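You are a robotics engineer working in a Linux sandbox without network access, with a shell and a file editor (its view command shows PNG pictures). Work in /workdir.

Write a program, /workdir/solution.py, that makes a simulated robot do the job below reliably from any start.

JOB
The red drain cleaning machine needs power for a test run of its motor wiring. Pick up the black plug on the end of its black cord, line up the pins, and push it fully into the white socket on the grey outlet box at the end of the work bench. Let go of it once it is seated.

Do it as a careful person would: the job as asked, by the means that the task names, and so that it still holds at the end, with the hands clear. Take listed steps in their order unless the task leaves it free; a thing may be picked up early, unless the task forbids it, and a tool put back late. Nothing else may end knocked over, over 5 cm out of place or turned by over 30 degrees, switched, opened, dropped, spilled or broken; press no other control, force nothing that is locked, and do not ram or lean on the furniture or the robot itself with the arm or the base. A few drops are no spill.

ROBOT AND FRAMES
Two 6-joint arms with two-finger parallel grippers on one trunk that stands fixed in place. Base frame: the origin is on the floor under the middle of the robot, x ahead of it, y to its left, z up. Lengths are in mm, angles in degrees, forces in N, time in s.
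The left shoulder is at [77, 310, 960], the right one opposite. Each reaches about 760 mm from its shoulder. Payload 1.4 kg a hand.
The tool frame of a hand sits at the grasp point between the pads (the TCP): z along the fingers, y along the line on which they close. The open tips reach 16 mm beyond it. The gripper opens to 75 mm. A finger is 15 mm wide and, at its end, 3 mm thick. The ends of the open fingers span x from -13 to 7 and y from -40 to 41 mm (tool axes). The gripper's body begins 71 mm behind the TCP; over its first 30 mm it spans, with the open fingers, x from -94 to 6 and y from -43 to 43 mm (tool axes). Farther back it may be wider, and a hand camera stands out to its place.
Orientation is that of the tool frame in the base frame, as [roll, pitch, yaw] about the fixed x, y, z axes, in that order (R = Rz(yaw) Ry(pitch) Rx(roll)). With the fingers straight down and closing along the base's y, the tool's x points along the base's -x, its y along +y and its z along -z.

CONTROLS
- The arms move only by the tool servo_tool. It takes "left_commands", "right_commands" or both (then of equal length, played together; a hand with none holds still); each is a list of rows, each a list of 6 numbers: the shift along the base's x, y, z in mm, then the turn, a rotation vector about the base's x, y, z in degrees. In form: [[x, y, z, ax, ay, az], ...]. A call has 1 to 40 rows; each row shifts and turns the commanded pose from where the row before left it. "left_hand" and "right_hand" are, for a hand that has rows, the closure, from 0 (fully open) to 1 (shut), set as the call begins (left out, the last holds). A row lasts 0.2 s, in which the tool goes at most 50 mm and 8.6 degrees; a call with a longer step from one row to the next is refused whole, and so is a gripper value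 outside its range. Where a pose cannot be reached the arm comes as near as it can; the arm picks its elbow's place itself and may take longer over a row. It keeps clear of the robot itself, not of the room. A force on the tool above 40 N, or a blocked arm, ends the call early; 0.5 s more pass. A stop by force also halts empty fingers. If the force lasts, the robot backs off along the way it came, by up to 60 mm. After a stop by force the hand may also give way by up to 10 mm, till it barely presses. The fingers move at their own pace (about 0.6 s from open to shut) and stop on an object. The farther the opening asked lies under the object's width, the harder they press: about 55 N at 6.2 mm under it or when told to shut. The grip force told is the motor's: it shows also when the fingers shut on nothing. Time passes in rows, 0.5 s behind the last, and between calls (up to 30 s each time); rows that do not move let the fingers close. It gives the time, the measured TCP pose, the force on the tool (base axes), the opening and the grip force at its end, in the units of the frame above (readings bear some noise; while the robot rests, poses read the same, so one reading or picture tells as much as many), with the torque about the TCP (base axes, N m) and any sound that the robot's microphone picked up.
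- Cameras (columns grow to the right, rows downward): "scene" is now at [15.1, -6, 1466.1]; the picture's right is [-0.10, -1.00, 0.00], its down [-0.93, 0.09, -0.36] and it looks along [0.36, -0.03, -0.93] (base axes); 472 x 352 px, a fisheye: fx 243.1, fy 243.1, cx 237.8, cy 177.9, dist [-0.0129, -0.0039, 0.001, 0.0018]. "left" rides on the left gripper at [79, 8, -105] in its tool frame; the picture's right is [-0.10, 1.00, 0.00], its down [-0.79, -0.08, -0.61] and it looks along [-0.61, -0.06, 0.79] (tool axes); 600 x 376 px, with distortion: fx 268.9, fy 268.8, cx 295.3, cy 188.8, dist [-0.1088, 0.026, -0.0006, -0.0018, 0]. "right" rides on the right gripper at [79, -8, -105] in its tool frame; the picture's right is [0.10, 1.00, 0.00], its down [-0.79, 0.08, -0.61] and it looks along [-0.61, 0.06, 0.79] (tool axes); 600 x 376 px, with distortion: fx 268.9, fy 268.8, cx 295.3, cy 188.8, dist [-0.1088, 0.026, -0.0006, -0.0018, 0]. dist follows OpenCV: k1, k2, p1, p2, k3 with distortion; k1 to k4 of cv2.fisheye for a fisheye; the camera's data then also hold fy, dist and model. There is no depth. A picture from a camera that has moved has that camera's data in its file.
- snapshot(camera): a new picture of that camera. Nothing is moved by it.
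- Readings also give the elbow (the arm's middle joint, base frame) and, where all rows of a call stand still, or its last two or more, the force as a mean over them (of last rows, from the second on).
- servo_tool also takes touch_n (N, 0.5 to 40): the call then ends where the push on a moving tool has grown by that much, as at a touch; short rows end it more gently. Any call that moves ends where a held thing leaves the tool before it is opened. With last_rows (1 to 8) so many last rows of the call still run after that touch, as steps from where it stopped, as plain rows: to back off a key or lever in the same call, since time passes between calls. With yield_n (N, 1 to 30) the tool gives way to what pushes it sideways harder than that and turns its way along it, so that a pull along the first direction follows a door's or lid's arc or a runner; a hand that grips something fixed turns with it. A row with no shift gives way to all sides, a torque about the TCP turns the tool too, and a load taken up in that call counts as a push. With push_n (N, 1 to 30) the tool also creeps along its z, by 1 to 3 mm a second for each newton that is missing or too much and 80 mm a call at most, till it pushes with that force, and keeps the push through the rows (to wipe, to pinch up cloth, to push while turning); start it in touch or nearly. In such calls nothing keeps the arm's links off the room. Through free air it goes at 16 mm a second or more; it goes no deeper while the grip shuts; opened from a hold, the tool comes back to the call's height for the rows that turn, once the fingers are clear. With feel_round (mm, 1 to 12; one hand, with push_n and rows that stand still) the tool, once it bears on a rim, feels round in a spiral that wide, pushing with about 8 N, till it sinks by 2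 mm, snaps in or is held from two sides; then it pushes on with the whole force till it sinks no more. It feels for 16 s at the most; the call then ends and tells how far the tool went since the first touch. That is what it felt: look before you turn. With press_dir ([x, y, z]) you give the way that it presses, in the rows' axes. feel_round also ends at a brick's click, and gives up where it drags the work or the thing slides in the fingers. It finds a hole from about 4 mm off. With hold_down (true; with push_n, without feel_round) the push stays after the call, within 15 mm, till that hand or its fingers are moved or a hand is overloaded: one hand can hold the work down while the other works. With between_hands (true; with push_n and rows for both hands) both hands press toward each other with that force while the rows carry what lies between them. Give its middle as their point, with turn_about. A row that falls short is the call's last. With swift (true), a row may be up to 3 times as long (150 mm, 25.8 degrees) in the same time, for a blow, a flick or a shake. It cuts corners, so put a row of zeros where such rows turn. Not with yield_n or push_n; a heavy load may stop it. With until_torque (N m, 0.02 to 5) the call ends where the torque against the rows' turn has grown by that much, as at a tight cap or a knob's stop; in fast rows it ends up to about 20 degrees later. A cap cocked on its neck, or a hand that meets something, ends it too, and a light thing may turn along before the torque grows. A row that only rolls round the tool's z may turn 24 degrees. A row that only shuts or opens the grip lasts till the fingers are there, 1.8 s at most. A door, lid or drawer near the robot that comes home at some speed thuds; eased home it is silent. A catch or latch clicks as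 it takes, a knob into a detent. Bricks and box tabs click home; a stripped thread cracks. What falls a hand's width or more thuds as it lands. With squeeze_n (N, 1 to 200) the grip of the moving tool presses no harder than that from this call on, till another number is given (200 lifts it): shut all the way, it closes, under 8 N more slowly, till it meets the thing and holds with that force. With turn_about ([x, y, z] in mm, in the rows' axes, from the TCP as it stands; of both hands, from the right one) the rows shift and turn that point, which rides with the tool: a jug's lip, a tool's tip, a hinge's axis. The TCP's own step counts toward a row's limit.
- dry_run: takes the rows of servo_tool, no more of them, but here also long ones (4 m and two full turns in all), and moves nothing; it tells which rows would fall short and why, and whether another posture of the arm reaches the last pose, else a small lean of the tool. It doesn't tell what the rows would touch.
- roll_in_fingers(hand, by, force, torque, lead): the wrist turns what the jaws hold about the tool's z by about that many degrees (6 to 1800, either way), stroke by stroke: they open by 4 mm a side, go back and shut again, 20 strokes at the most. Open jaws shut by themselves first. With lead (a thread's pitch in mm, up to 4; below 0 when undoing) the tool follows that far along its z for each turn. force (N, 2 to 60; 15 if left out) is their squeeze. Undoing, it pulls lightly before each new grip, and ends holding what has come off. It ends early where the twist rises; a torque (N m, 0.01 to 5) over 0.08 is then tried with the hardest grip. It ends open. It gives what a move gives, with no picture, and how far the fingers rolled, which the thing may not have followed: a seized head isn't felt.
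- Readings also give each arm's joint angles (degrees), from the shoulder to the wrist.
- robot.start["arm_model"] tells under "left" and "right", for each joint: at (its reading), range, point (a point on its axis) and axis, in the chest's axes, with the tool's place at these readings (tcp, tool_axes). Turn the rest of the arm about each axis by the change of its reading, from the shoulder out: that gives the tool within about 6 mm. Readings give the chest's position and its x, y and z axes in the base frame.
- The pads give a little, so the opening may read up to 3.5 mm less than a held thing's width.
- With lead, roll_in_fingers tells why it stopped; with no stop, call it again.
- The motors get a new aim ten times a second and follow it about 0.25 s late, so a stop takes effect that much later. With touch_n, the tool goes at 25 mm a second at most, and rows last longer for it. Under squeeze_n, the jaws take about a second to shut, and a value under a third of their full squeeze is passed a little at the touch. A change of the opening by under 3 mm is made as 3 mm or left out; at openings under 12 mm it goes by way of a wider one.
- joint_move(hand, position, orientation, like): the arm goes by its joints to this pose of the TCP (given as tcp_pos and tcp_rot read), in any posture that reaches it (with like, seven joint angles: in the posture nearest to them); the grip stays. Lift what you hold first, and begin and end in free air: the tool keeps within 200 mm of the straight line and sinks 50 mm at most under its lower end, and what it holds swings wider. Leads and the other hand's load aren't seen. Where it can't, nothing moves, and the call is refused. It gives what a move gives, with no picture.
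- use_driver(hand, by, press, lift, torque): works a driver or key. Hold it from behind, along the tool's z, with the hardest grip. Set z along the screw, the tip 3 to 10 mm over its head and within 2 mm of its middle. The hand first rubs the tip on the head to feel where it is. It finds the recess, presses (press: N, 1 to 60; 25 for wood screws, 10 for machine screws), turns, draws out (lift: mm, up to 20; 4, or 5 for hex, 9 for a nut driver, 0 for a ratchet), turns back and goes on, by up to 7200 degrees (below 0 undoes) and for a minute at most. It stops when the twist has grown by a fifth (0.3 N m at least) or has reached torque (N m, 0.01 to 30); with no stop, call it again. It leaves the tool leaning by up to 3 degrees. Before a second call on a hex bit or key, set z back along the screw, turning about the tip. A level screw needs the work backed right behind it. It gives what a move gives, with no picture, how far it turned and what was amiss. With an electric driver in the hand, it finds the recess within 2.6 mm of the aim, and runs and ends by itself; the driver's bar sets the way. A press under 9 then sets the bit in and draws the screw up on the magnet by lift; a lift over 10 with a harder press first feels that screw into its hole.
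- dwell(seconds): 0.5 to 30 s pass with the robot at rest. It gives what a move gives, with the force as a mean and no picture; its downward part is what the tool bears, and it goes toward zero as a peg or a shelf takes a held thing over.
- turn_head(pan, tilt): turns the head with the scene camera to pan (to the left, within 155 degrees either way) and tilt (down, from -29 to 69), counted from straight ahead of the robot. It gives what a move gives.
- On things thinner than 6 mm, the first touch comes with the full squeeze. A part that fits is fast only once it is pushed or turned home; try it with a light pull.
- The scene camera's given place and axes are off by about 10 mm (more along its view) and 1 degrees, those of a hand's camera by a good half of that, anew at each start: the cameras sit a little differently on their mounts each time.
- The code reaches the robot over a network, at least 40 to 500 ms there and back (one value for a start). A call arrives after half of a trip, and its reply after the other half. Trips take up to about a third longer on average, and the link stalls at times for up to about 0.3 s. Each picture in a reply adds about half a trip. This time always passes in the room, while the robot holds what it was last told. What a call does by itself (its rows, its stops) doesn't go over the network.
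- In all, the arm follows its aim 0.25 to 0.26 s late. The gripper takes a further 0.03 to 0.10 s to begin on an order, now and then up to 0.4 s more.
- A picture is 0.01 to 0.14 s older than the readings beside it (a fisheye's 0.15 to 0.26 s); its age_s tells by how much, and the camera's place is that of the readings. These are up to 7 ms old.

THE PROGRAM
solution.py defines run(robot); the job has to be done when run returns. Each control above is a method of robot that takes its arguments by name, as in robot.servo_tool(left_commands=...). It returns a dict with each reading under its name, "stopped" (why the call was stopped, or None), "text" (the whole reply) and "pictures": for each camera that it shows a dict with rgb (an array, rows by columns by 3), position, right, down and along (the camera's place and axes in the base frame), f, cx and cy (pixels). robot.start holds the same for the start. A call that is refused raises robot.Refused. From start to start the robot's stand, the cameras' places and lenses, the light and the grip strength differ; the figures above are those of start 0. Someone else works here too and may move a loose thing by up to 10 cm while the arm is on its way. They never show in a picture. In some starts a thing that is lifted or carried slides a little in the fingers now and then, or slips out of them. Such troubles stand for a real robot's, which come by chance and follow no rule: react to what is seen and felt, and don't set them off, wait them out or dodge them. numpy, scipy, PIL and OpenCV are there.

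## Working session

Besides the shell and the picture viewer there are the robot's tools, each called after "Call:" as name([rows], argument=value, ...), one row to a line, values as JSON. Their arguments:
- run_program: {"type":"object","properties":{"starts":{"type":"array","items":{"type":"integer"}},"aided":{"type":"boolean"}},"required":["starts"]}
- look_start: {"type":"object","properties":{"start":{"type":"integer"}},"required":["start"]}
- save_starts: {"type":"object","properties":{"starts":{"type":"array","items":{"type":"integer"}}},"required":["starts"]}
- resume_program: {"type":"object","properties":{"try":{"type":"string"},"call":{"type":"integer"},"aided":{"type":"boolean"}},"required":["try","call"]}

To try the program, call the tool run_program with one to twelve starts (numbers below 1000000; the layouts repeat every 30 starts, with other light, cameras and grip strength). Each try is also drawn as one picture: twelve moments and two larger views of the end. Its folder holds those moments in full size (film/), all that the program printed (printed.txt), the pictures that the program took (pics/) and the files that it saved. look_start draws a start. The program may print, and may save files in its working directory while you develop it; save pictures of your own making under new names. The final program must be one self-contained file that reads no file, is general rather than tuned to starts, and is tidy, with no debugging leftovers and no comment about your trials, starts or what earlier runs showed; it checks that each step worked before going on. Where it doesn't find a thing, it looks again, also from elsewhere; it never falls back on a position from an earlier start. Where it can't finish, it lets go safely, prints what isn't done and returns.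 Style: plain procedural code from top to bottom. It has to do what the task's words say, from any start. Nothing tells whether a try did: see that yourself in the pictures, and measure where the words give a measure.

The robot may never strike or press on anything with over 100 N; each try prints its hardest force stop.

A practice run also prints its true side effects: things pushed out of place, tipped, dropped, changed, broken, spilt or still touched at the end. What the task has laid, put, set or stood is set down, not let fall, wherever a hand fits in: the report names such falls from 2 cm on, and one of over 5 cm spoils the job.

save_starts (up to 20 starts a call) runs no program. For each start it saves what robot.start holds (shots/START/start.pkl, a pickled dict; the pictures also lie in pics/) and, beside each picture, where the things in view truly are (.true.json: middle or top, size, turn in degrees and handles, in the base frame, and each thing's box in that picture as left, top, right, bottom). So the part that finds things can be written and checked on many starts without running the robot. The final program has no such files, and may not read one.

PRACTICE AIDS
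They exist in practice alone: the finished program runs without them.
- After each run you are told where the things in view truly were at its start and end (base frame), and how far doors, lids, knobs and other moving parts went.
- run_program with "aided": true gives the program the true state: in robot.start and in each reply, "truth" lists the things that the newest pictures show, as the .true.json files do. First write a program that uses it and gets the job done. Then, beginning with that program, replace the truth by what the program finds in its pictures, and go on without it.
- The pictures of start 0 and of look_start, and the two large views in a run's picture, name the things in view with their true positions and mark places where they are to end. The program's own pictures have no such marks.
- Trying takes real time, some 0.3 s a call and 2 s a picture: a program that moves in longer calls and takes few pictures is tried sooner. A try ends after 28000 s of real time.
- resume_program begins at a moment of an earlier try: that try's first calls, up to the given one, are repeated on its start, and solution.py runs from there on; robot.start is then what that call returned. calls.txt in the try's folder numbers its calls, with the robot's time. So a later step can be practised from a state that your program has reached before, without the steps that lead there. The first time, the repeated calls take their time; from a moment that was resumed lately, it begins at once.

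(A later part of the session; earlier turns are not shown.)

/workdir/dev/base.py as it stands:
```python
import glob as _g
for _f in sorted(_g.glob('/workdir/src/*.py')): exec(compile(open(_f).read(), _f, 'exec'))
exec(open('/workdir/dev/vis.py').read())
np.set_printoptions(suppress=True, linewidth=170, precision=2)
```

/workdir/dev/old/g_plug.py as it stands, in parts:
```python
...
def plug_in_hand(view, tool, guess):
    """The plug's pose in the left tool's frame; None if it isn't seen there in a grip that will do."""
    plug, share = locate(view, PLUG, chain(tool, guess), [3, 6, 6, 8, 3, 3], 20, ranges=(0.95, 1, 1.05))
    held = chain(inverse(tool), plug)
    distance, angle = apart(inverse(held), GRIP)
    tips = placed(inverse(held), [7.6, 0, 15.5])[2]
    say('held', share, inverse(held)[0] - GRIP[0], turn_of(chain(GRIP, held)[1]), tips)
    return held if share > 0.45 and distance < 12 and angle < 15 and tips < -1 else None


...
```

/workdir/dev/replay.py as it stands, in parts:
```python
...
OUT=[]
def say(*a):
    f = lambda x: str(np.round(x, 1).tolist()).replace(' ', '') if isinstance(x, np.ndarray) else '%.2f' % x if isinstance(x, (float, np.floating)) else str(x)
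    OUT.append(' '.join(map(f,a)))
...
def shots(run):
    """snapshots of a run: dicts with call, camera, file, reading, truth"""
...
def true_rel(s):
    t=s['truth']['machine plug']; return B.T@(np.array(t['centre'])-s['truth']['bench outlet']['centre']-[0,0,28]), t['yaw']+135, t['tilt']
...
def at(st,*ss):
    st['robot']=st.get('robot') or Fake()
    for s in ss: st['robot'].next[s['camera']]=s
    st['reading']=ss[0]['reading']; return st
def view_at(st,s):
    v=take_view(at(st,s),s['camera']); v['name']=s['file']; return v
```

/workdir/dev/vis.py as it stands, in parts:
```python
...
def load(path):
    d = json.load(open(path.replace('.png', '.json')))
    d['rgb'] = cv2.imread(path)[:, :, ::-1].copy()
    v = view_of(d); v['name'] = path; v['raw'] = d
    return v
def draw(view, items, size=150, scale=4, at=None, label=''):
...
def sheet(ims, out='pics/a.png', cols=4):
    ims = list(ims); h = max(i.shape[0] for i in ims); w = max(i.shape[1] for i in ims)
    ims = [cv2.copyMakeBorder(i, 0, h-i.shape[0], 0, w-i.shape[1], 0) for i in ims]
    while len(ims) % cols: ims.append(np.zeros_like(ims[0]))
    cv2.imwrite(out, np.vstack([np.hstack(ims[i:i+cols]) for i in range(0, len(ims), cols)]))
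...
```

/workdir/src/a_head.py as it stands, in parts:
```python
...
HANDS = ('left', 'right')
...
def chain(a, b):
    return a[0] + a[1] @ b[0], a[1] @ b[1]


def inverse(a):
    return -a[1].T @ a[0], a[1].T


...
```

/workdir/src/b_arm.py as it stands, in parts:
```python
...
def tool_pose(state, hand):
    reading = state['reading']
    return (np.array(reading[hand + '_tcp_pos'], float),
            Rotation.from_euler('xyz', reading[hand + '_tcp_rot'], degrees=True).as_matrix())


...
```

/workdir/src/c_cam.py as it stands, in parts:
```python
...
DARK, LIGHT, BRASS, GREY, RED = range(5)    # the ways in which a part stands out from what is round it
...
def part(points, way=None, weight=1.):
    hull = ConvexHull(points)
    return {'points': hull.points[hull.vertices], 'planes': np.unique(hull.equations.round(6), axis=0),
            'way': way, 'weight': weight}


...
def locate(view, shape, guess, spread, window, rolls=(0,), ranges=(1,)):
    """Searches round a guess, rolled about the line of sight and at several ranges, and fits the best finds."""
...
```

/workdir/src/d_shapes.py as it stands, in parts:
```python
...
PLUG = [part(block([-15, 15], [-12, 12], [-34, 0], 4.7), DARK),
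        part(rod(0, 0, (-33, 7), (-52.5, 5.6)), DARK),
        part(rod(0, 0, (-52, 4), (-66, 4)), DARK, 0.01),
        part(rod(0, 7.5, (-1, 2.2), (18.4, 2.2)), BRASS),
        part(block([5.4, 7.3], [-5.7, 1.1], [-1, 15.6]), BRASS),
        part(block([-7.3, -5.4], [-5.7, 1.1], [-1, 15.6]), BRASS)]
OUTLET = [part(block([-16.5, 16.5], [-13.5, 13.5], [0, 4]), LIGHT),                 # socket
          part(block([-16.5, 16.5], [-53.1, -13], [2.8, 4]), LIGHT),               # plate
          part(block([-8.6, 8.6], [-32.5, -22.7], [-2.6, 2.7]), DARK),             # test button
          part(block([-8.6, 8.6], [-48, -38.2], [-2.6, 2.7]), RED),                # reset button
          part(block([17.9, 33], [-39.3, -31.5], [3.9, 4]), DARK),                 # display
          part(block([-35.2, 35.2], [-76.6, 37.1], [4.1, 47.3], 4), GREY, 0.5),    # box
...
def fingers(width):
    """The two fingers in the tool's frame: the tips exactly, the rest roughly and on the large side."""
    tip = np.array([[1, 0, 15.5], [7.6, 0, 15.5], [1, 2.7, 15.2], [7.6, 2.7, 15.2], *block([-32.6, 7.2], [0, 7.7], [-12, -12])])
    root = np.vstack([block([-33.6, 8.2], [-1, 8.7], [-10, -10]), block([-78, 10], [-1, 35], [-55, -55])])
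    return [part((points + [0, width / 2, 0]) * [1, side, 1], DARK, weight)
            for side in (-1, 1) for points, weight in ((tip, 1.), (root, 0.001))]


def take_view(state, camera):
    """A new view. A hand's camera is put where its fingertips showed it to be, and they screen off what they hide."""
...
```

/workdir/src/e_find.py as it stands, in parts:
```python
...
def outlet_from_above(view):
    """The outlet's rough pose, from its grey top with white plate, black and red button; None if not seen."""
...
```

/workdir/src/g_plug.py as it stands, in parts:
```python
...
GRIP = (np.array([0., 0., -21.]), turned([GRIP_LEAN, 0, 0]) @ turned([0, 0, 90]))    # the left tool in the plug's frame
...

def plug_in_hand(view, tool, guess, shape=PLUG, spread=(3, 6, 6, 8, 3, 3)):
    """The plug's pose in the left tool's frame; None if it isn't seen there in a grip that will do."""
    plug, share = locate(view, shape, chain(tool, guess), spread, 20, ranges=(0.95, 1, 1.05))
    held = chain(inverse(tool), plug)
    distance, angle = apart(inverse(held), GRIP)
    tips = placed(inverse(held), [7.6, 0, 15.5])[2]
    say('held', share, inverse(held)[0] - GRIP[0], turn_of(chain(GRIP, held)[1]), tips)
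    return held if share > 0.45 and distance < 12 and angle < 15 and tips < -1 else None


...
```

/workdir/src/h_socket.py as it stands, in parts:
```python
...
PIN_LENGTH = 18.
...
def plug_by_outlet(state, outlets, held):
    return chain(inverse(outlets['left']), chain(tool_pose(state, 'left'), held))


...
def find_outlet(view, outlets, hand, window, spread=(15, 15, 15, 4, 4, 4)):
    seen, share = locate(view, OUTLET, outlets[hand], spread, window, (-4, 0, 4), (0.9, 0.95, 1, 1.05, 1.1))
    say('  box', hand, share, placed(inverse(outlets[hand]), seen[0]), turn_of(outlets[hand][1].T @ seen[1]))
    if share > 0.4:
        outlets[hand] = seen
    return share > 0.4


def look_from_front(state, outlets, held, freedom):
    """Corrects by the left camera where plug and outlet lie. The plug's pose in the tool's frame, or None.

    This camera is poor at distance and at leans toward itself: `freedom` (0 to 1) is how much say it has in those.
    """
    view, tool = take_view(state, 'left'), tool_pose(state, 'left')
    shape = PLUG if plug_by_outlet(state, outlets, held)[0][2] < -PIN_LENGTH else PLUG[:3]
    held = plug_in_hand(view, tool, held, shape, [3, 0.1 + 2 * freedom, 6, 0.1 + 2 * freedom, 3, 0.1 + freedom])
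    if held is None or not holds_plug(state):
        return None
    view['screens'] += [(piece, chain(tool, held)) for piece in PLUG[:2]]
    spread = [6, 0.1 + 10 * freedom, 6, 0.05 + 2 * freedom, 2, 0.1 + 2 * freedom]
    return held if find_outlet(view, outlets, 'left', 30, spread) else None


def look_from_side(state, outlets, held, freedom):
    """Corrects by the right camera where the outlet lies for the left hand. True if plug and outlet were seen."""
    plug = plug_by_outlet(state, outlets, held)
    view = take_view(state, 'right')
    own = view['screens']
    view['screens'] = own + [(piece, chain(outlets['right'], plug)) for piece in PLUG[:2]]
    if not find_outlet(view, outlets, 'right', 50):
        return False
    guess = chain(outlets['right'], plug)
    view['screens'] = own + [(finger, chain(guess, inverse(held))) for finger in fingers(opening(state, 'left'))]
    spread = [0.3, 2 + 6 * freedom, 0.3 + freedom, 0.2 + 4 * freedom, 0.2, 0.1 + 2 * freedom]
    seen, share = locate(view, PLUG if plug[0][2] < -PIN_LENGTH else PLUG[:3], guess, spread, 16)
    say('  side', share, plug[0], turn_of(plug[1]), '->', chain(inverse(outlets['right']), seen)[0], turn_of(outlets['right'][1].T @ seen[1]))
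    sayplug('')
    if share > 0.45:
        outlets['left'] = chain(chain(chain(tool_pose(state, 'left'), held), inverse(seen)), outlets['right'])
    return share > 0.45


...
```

View /workdir/pics/a.png

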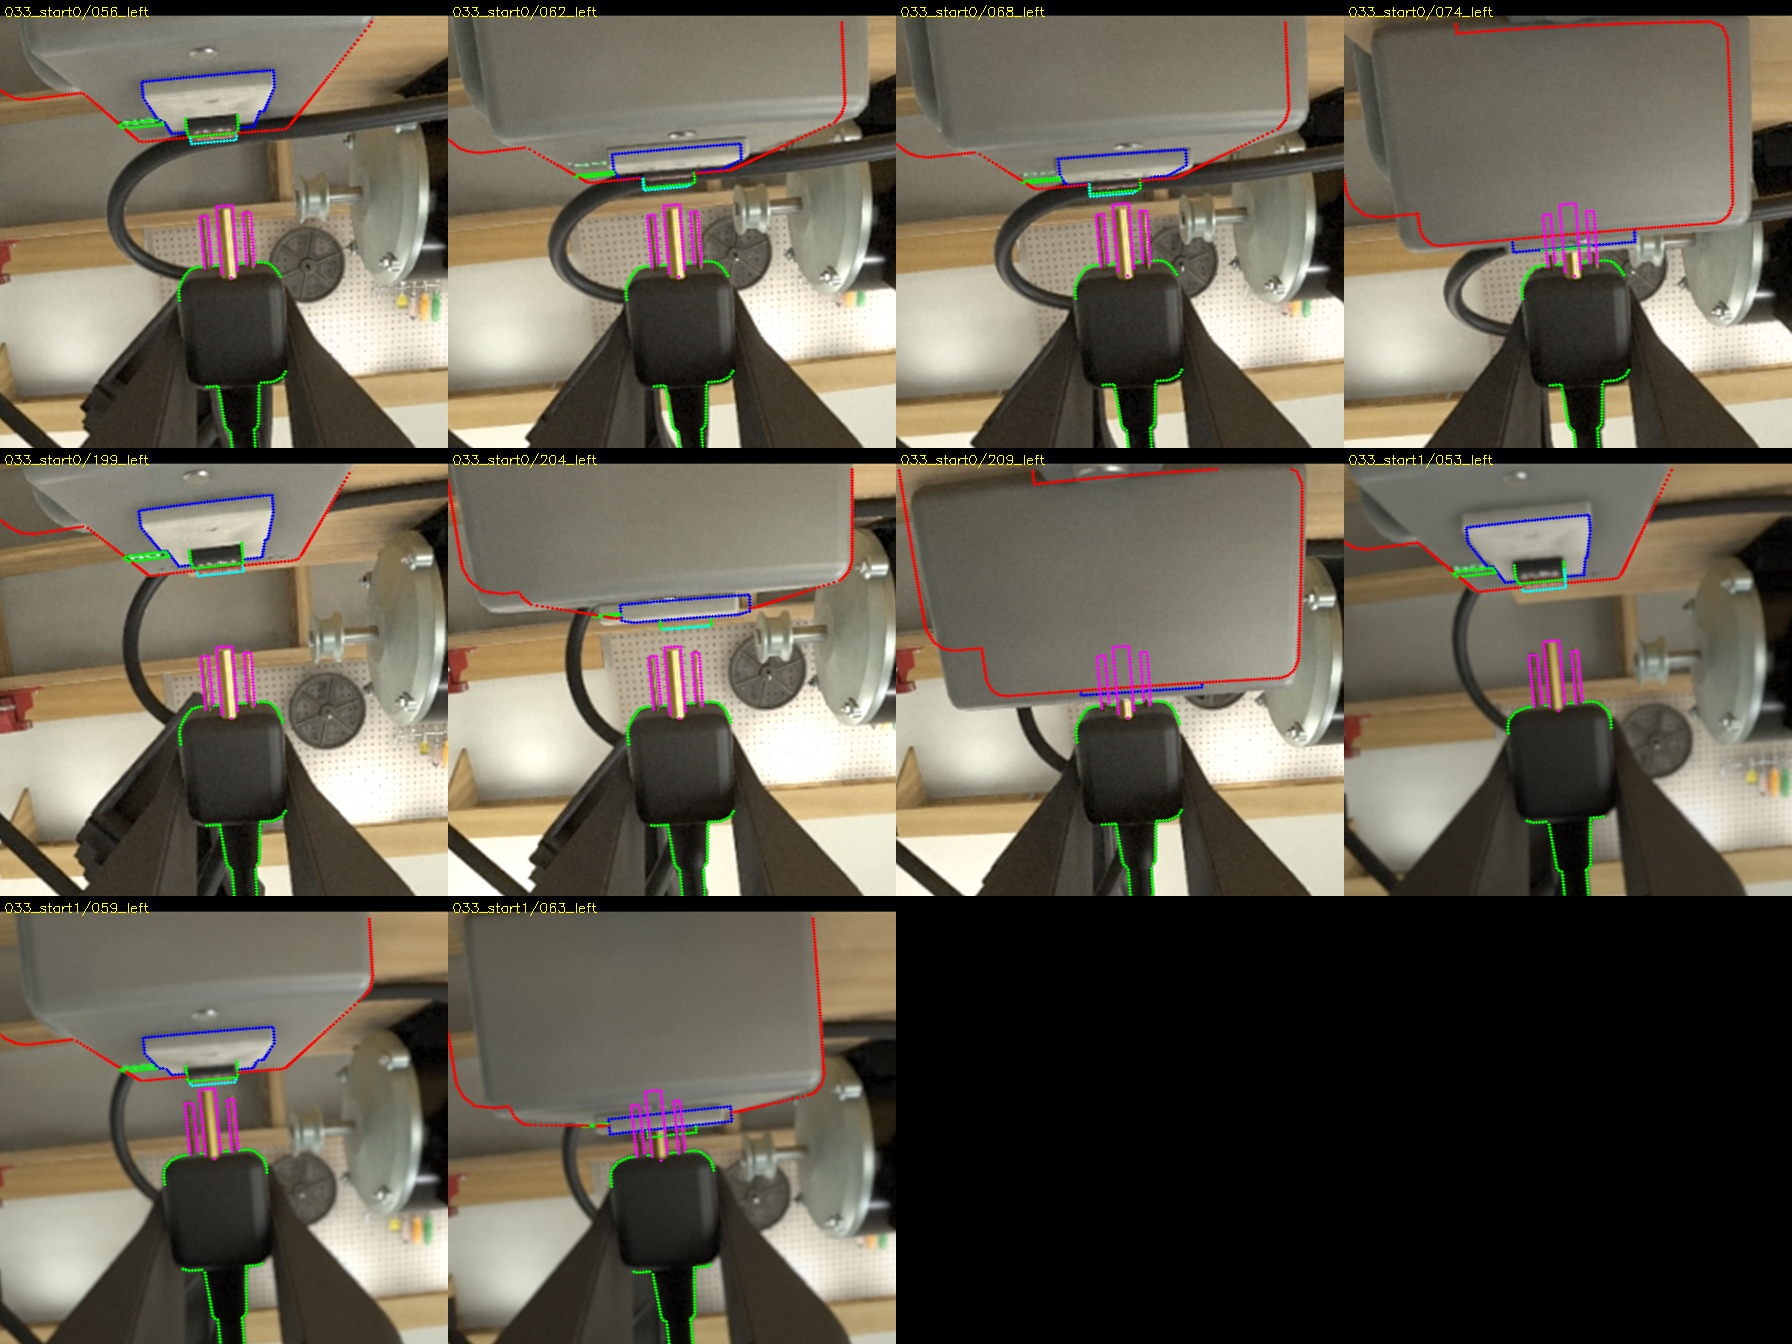

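```bash
cd /workdir; cat > dev/m17.py <<'E'
exec(open('dev/replay.py').read())
ims=[]
for run,first,pairs in (('033_start0',42,(46,51,56)),('033_start0',163,(168,173)),('033_start1',38,(43,))):
    st,S=shots(run); C={s['call']:s for s in S}
    o=outlet_from_above(view_at(st,[s for s in S if s['camera']=='scene'][0])); outlets={h:o for h in HANDS}
    g=C[first-4]; held=plug_in_hand(view_at(st,g),tool_pose(st,'left'),inverse(GRIP))
    find_outlet(view_at(st,C[first]),outlets,'left',70)
    for c,fr in zip(pairs,(1,1,1)):
        at(st,C[c]); h=look_from_front(st,outlets,held,fr); held=h or held
        at(st,C[c+1]); look_from_side(st,outlets,held,fr)
        v=view_at(st,C[c+1]); p=chain(outlets['right'],plug_by_outlet(st,outlets,held))
        v['screens']+= [(f,chain(p,inverse(held))) for f in fingers(29)]
        ims.append(draw(v,[(OUTLET,outlets['right']),(PLUG,p)],size=200,scale=3.2,at=(480,190)))
        say('   TRUE',*true_rel(C[c]),'est',plug_by_outlet(st,outlets,held)[0])
print('\n'.join(OUT)); sheet(ims,cols=3)
E
python3 dev/m17.py
```

```text
held 0.89 [-1.6,-2.5,0.8] [-2.8,-0.3,2.5] -7.12
  box left 0.72 [12.2,-22.3,-13.1] [2.9,-0.9,0.3]
held 0.70 [-1.8,-1.2,1.9] [-4.7,-0.3,2.2] -6.40
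  box left 0.71 [1.2,0.4,0.4] [-0.1,0.4,-0.0]
  box right 0.64 [2.6,-19.6,-8.1] [0.7,-1.6,-1.4]
  side 0.66 [-1.4,0.6,-46.4] [-2.2,-0.3,-0.6] -> [-1.4,7.0,-46.5] [-4.3,-0.3,-1.1]
   TRUE [-2.1,3.5,-46.0] 3.00 3 est [-1.4,7.0,-46.5]
held 0.80 [-1.2,-3.1,2.0] [-4.9,-0.2,0.7] -6.34
  box left 0.38 [-1.9,8.1,-3.6] [0.3,-0.4,-2.3]
  box right 0.64 [0.2,-0.0,-0.2] [0.2,-0.0,0.1]
  side 0.61 [1.9,0.7,-28.1] [-1.9,-0.6,-4.3] -> [1.7,-1.9,-29.1] [-3.8,-0.5,-5.4]
   TRUE [2.1,-3.5,-29.0] 6.00 1 est [1.7,-1.9,-29.1]
held 0.82 [-1.6,-3.1,2.3] [-5.3,-0.2,1.1] -6.07
  box left 0.39 [0.2,9.9,-3.4] [2.3,-0.2,-1.4]
  box right 0.63 [-0.0,0.2,0.0] [-0.1,-0.0,-0.2]
  side 0.58 [0.7,0.2,-26.9] [-4.9,-0.0,-5.7] -> [0.7,0.4,-26.6] [-5.1,-0.0,-6.5]
   TRUE [0.7,-2.1,-26.0] 6.00 2 est [0.7,0.4,-26.6]
held 0.78 [-2.2,1.7,-1.7] [-4.0,0.3,0.3] -9.86
  box left 0.75 [12.2,-22.0,-13.3] [1.2,-0.9,0.2]
held 0.69 [-1.6,1.2,-0.0] [-6.7,-0.1,0.7] -8.71
  box left 0.73 [0.8,1.5,1.0] [0.4,0.4,-0.4]
  box right 0.60 [0.9,-19.2,-7.9] [0.8,-1.9,-2.0]
  side 0.66 [-0.7,-1.3,-49.2] [-3.4,-0.6,0.9] -> [-0.9,4.1,-49.8] [-7.4,-0.6,1.1]
   TRUE [0.0,0.0,-49.0] -1.00 6 est [-0.9,4.1,-49.8]
held 0.76 [-1.4,1.6,0.2] [-7.9,-0.1,0.8] -8.79
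  box left 0.63 [0.4,9.6,-1.4] [-0.6,-0.4,0.3]
  box right 0.62 [-0.1,0.7,-0.2] [0.2,-0.1,-0.3]
  side 0.81 [0.1,-7.6,-25.9] [-1.1,0.4,0.1] -> [0.0,-2.1,-27.1] [-2.0,0.4,-0.6]
   TRUE [-0.0,-2.8,-26.0] 0.00 1 est [0.0,-2.1,-27.1]
held 0.74 [0.3,-0.4,0.3] [0.8,0.2,2.0] -6.96
  box left 0.63 [27.5,8.5,-21.1] [1.3,1.7,0.2]
held 0.77 [1.3,-0.7,-1.0] [0.6,0.3,1.7] -8.24
  box left 0.68 [3.6,-2.8,3.7] [0.6,0.1,0.6]
  box right 0.74 [11.8,13.7,6.0] [0.5,1.5,-0.1]
  side 0.83 [-3.3,3.5,-46.6] [1.2,0.2,-0.2] -> [-3.4,2.1,-48.5] [-0.7,0.2,2.0]
   TRUE [-3.5,0.7,-48.0] 3.00 2 est [-3.4,2.1,-48.5]
```

View /workdir/pics/a.png

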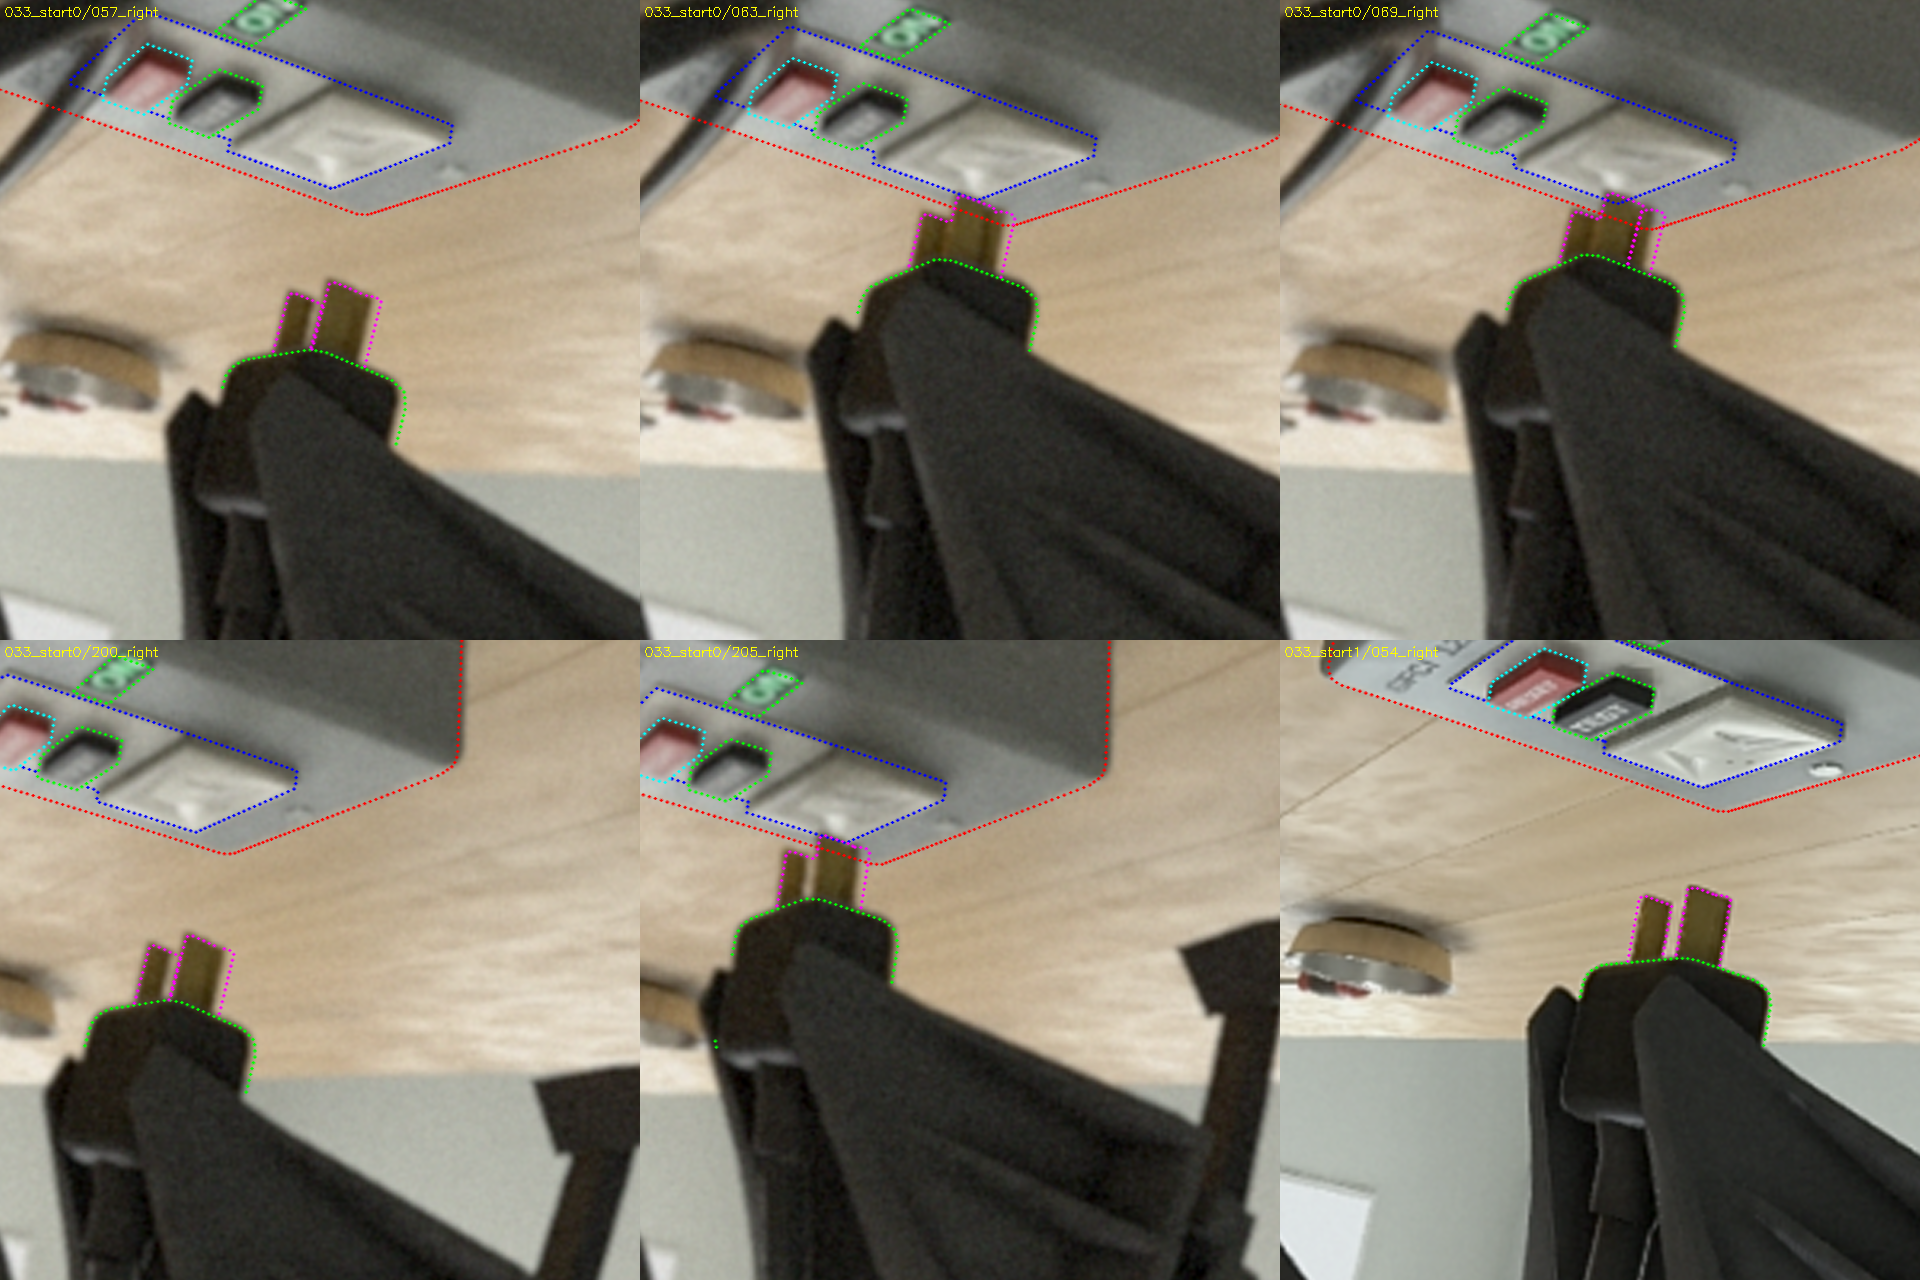

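```bash
cd /workdir; cat > dev/m18.py <<'E'
exec(open('dev/base.py').read())
for s in range(0,12):
  o=[]
  for cam in ('left','right'):
    f=glob.glob('shots/%d/pics/*%s.png'%(s,cam))[0]; v=load(f); im=np.log(cv2.GaussianBlur(v['rgb'],(0,0),1.2)+15)
    y,x=np.mgrid[:376,:600]; x=x-299.5; y=y-187.5
    gy,gx=np.gradient(im[...,1]); rad=gx*x+gy*y
    hp=lambda a:a-cv2.GaussianBlur(a,(0,0),3)
    r=hp(rad.astype(np.float32)); g=hp(im[...,1])
    o+= [np.linalg.lstsq(np.column_stack([r.ravel(),g.ravel()]),hp(im[...,c]-im[...,1]).ravel(),rcond=None)[0][0]*300 for c in (0,2)]
  print(s,np.round(o,2))
im=cv2.imread('runs/033_start0/pics/057_right.png')[160:230,440:520]
cv2.imwrite('pics/a.png',cv2.resize(np.hstack([im]+[cv2.cvtColor(np.clip(128+3*(im[...,2].astype(int)-im[...,0]-40),0,255).astype(np.uint8),8)]),None,fx=8,fy=8,interpolation=0))
E
python3 dev/m18.py
```

```text
0 [-0.04  0.06  0.    0.04]
1 [ 0.    0.05 -0.03  0.06]
2 [-0.    0.01  0.01  0.03]
3 [-0.03  0.04 -0.01  0.01]
4 [-0.02  0.04 -0.01  0.03]
5 [ 0.01  0.03 -0.01  0.05]
6 [-0.03  0.07  0.01  0.02]
7 [-0.03  0.06 -0.02  0.03]
8 [-0.02  0.03  0.    0.02]
9 [-0.04  0.05  0.    0.03]
10 [-0.01  0.04 -0.02  0.05]
11 [0.02 0.01 0.   0.01]
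```

View /workdir/pics/a.png

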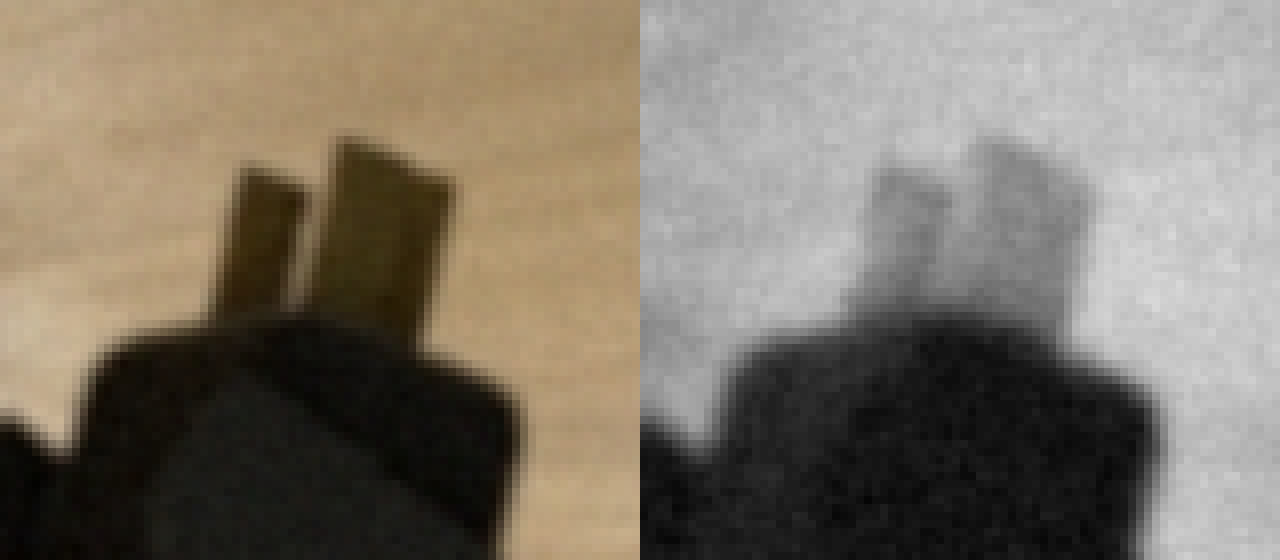

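```bash
cd /workdir; python3 - <<'E'
s=open('src/d_shapes.py').read()
s=s.replace("OUTLET = [part(","PLUG_AGAINST_LIGHT = [{**piece, 'way': DARK} for piece in PLUG]\nOUTLET = [part(")
open('src/d_shapes.py','w').write(s)
s=open('src/h_socket.py').read()
a=s.index('def look_from_front'); b=s.index('def look_from_side')
s=s[:a]+'''def look_from_front(state, outlets, held, freedom):
    """Corrects by the left camera where plug and outlet lie. The plug's pose in the tool's frame, or None.

    This camera is poor at leans toward itself: `freedom` (0 to 1) is how much say it has in those.
    """
    view, tool = take_view(state, 'left'), tool_pose(state, 'left')
    held = plug_in_hand(view, tool, held, [3, 0.1 + 2 * freedom, 6, 0.1 + 2 * freedom, 3, 0.1 + freedom])
    if held is not None:
        view['screens'] += [(piece, chain(tool, held)) for piece in PLUG[:2]]
        find_outlet(view, outlets, 'left', 30, [6, 10, 6, 0.1 + 2 * freedom, 2, 0.1 + 2 * freedom])
    return held


'''+s[b:]
s=s.replace('''    spread = [0.3, 2 + 6 * freedom, 0.3 + freedom, 0.2 + 4 * freedom, 0.2, 0.1 + 2 * freedom]
    seen, share = locate(view, PLUG if plug[0][2] < -PIN_LENGTH else PLUG[:3], guess, spread, 16)
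''','''    shape = PLUG_AGAINST_LIGHT if plug[0][2] < -PIN_LENGTH else PLUG[:3]
    seen, share = locate(view, shape, guess, [0.3, 8, 2, 0.1 + 3 * freedom, 0.2, 0.1 + 3 * freedom], 24)
''')
open('src/h_socket.py','w').write(s)
s=open('src/g_plug.py').read()
s=s.replace("def plug_in_hand(view, tool, guess, shape=PLUG, spread=","def plug_in_hand(view, tool, guess, spread=").replace("locate(view, shape, chain(tool, guess)","locate(view, PLUG, chain(tool, guess)")
open('src/g_plug.py','w').write(s)
E
cat > dev/m17.py <<'E'
exec(open('dev/replay.py').read())
ims=[]
for run,first,pairs in (('033_start0',42,(46,51,56)),('033_start0',163,(168,173)),('033_start1',38,(43,48))):
    st,S=shots(run); C={s['call']:s for s in S}
    o=outlet_from_above(view_at(st,[s for s in S if s['camera']=='scene'][0])); outlets={h:o for h in HANDS}
    g=C[first-4]; held=plug_in_hand(view_at(st,g),tool_pose(st,'left'),inverse(GRIP))
    find_outlet(view_at(st,C[first]),outlets,'left',70)
    for c,fr in zip(pairs,(1,.4,.4)):
        at(st,C[c]); h=look_from_front(st,outlets,held,fr); held=h or held
        if fr<1: ims.append(draw(view_at(st,C[c]),[(OUTLET,outlets['left']),(PLUG,chain(tool_pose(st,'left'),held))],size=280,scale=1.7,at=(295,130)))
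        at(st,C[c+1]); look_from_side(st,outlets,held,fr)
        v=view_at(st,C[c+1]); p=chain(outlets['right'],plug_by_outlet(st,outlets,held))
        v['screens']+= [(f,chain(p,inverse(held))) for f in fingers(29)]
        if fr<1: ims.append(draw(v,[(OUTLET,outlets['right']),(PLUG_AGAINST_LIGHT,p)],size=280,scale=1.7,at=(470,140)))
        say('   TRUE',*true_rel(C[c]),'est',plug_by_outlet(st,outlets,held)[0])
print('\n'.join(OUT)); sheet(ims,cols=4)
E
python3 dev/m17.py
```

```text
held 0.89 [-1.6,-2.5,0.8] [-2.8,-0.3,2.5] -7.12
  box left 0.72 [12.2,-22.3,-13.1] [2.9,-0.9,0.3]
held 0.70 [-1.8,-1.2,1.9] [-4.7,-0.3,2.2] -6.40
  box left 0.71 [1.2,0.4,0.4] [-0.1,0.4,-0.0]
  box right 0.64 [2.6,-19.6,-8.1] [0.7,-1.6,-1.4]
  side 0.66 [-1.4,0.6,-46.4] [-2.2,-0.3,-0.6] -> [-1.4,6.1,-46.1] [-2.3,-0.2,3.4]
   TRUE [-2.1,3.5,-46.0] 3.00 3 est [-1.4,6.1,-46.1]
held 0.79 [-1.3,-2.6,2.1] [-4.4,-0.1,1.7] -6.14
  box left 0.69 [-0.4,8.1,0.5] [-0.2,-0.2,0.9]
  box right 0.64 [0.2,-0.0,-0.2] [0.2,-0.0,0.1]
  side 0.56 [2.2,-7.2,-28.7] [0.5,0.0,-1.2] -> [2.3,-2.9,-28.7] [0.3,0.0,-0.9]
   TRUE [2.1,-3.5,-29.0] 6.00 1 est [2.3,-2.9,-28.7]
held 0.83 [-1.6,-3.1,2.3] [-4.7,-0.2,1.4] -5.95
  box left 0.66 [0.2,4.2,-0.6] [-0.2,-0.0,0.8]
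  box right 0.63 [-0.0,0.2,0.0] [-0.1,-0.0,-0.2]
  side 0.54 [1.2,-4.7,-26.2] [-0.9,0.4,-2.3] -> [1.4,-0.1,-26.4] [-0.5,0.4,-2.5]
   TRUE [0.7,-2.1,-26.0] 6.00 2 est [1.4,-0.1,-26.4]
held 0.78 [-2.2,1.7,-1.7] [-4.0,0.3,0.3] -9.86
  box left 0.75 [12.2,-22.0,-13.3] [1.2,-0.9,0.2]
held 0.69 [-1.6,1.2,-0.0] [-6.7,-0.1,0.7] -8.71
  box left 0.73 [0.8,1.5,1.0] [0.4,0.4,-0.4]
  box right 0.60 [0.9,-19.2,-7.9] [0.8,-1.9,-2.0]
  side 0.68 [-0.7,-1.3,-49.2] [-3.4,-0.6,0.9] -> [-0.8,3.4,-49.5] [-4.3,-0.5,6.4]
   TRUE [0.0,0.0,-49.0] -1.00 6 est [-0.8,3.4,-49.5]
held 0.76 [-1.4,1.6,0.1] [-7.2,-0.1,0.7] -8.70
  box left 0.68 [-1.3,9.2,-0.6] [0.7,-0.1,-0.1]
  box right 0.62 [-0.1,0.7,-0.2] [0.2,-0.1,-0.3]
  side 0.67 [2.5,-9.7,-26.3] [1.2,0.6,5.6] -> [1.9,-4.0,-27.5] [1.7,0.6,6.4]
   TRUE [-0.0,-2.8,-26.0] 0.00 1 est [1.9,-4.0,-27.5]
held 0.74 [0.3,-0.4,0.3] [0.8,0.2,2.0] -6.96
  box left 0.63 [27.5,8.5,-21.1] [1.3,1.7,0.2]
held 0.77 [1.3,-0.7,-1.0] [0.6,0.3,1.7] -8.24
  box left 0.68 [3.6,-2.8,3.7] [0.6,0.1,0.6]
  box right 0.74 [11.8,13.7,6.0] [0.5,1.5,-0.1]
  side 0.99 [-3.3,3.5,-46.6] [1.2,0.2,-0.2] -> [-3.4,2.1,-48.4] [-1.2,0.2,0.7]
   TRUE [-3.5,0.7,-48.0] 3.00 2 est [-3.4,2.1,-48.4]
held 0.76 [1.0,-0.7,-1.0] [0.6,0.3,1.6] -8.25
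  box left 0.71 [-0.5,7.3,0.2] [-0.6,0.1,1.3]
  box right 0.70 [1.4,-0.5,-1.0] [0.1,0.1,-0.2]
  side 0.90 [1.3,-5.4,-27.7] [0.2,0.3,-2.5] -> [1.5,-0.9,-27.9] [-0.0,0.3,-1.5]
   TRUE [1.4,-1.4,-27.0] 5.00 1 est [1.5,-0.9,-27.9]
```

View /workdir/pics/a.png

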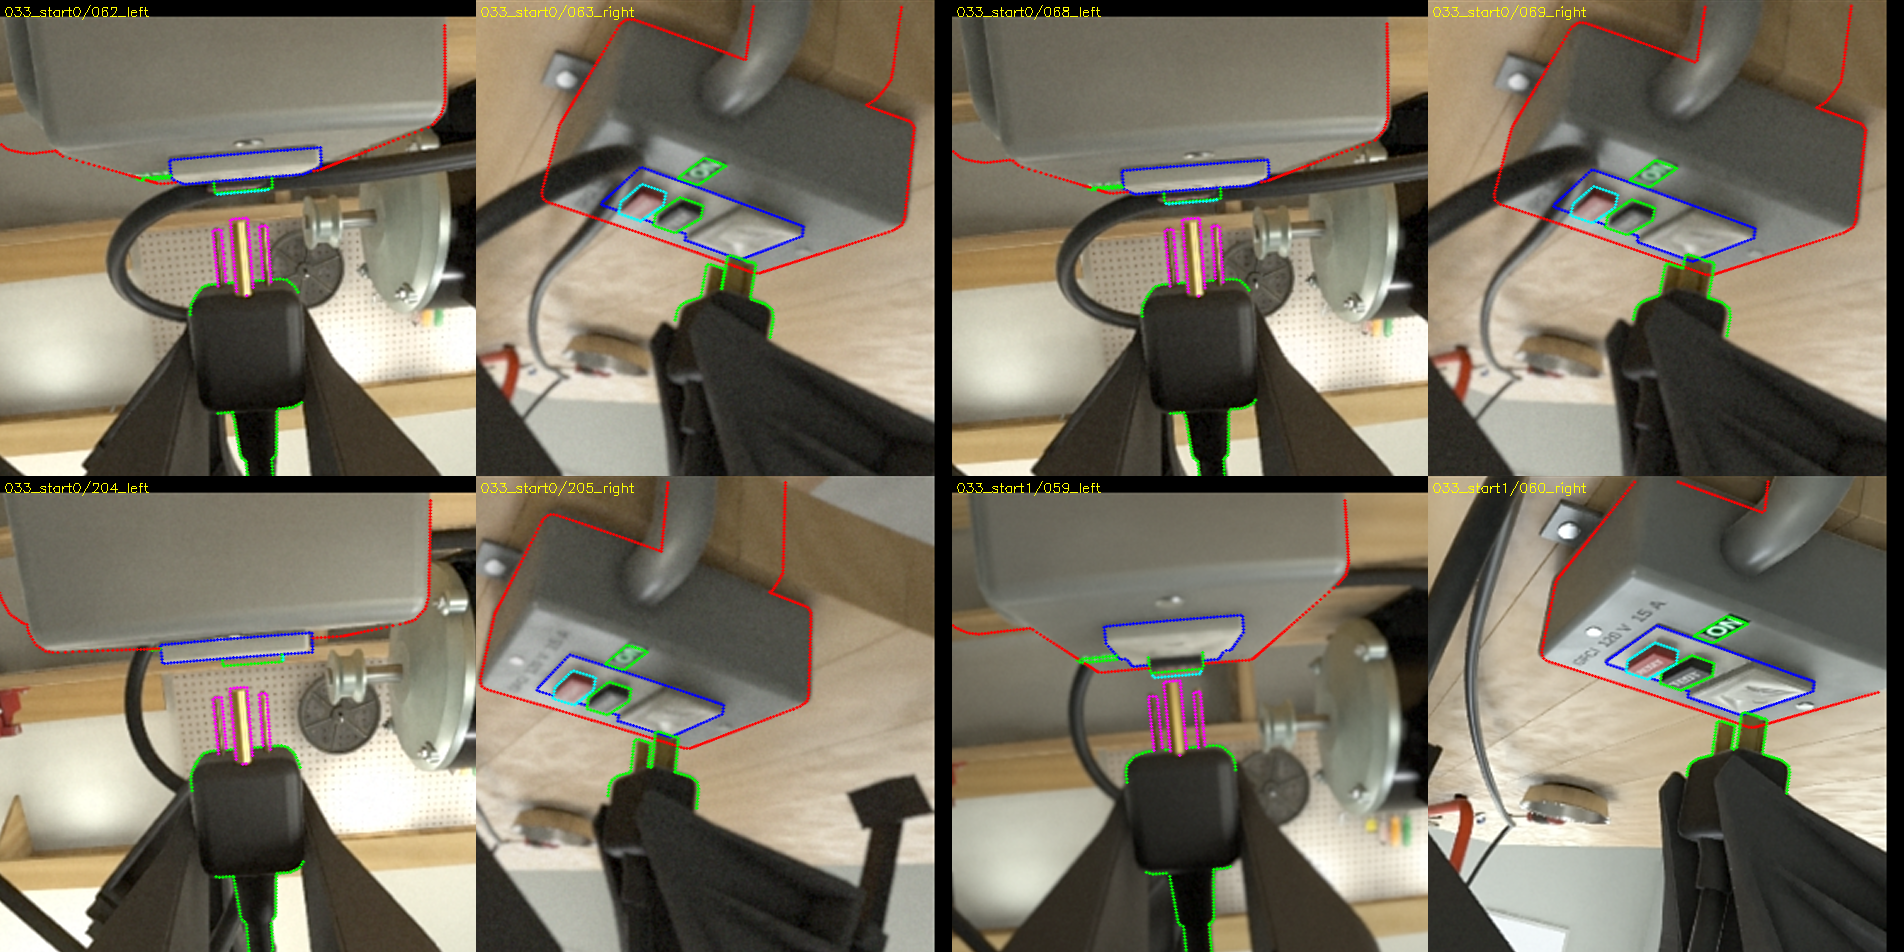

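```bash
cd /workdir; python3 - <<'E'
import cv2,numpy as np
from scipy import ndimage
np.set_printoptions(linewidth=200,suppress=True)
for f,(x0,y0),(x1,y1) in (('runs/033_start0/pics/057_right.png',(508,238),(535,255)),('runs/033_start1/pics/054_right.png',(530,225),(560,250))):
    im=cv2.imread(f).astype(float).mean(2)
    d=np.array([x1-x0,y1-y0.__float__()]);d/=np.linalg.norm(d);n=np.array([d[1],-d[0]])
    t=np.arange(-12,12.1,.25);P=[]
    for k in range(0,30,2):
        p=np.array([x0,y0])+k*d; pr=ndimage.map_coordinates(im,[p[1]+t*n[1],p[0]+t*n[0]],order=3)
        m=np.interp((pr[0]+pr[-1])/2,np.maximum.accumulate(pr),t); P.append(np.interp(m+np.arange(-5,5.1,.5),t,pr))
    P=np.mean(P,0); print(P.round()); print(np.diff(P).round(1)); print(np.diff(255*(P/255)**2.2).round(1))
E
```

```text
[ 22.  23.  24.  24.  24.  25.  26.  32.  45.  64.  86. 109. 128. 141. 149. 152. 153. 153. 152. 152. 153.]
[ 1.3  0.9  0.5  0.1  0.1  1.7  6.  12.6 19.  22.6 22.6 19.1 13.4  7.6  3.1  0.7 -0.2 -0.4 -0.1  0.4]
[ 0.2  0.1  0.1  0.   0.   0.2  1.   2.9  6.5 11.5 15.7 16.8 13.8  8.5  3.7  0.9 -0.2 -0.5 -0.1  0.5]
[ 24.  24.  24.  24.  24.  24.  23.  19.  20.  41.  89. 139. 162. 162. 157. 156. 156. 156. 155. 155. 155.]
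[ 0.5  0.1 -0.1  0.   0.1 -1.3 -3.6  0.8 21.2 47.4 49.9 23.8 -0.3 -4.8 -1.5 -0.  -0.1 -0.2 -0.3 -0. ]
[ 0.1  0.  -0.   0.   0.  -0.2 -0.4  0.1  3.7 20.3 41.7 27.8 -0.3 -6.1 -1.8 -0.  -0.1 -0.2 -0.3 -0. ]
```

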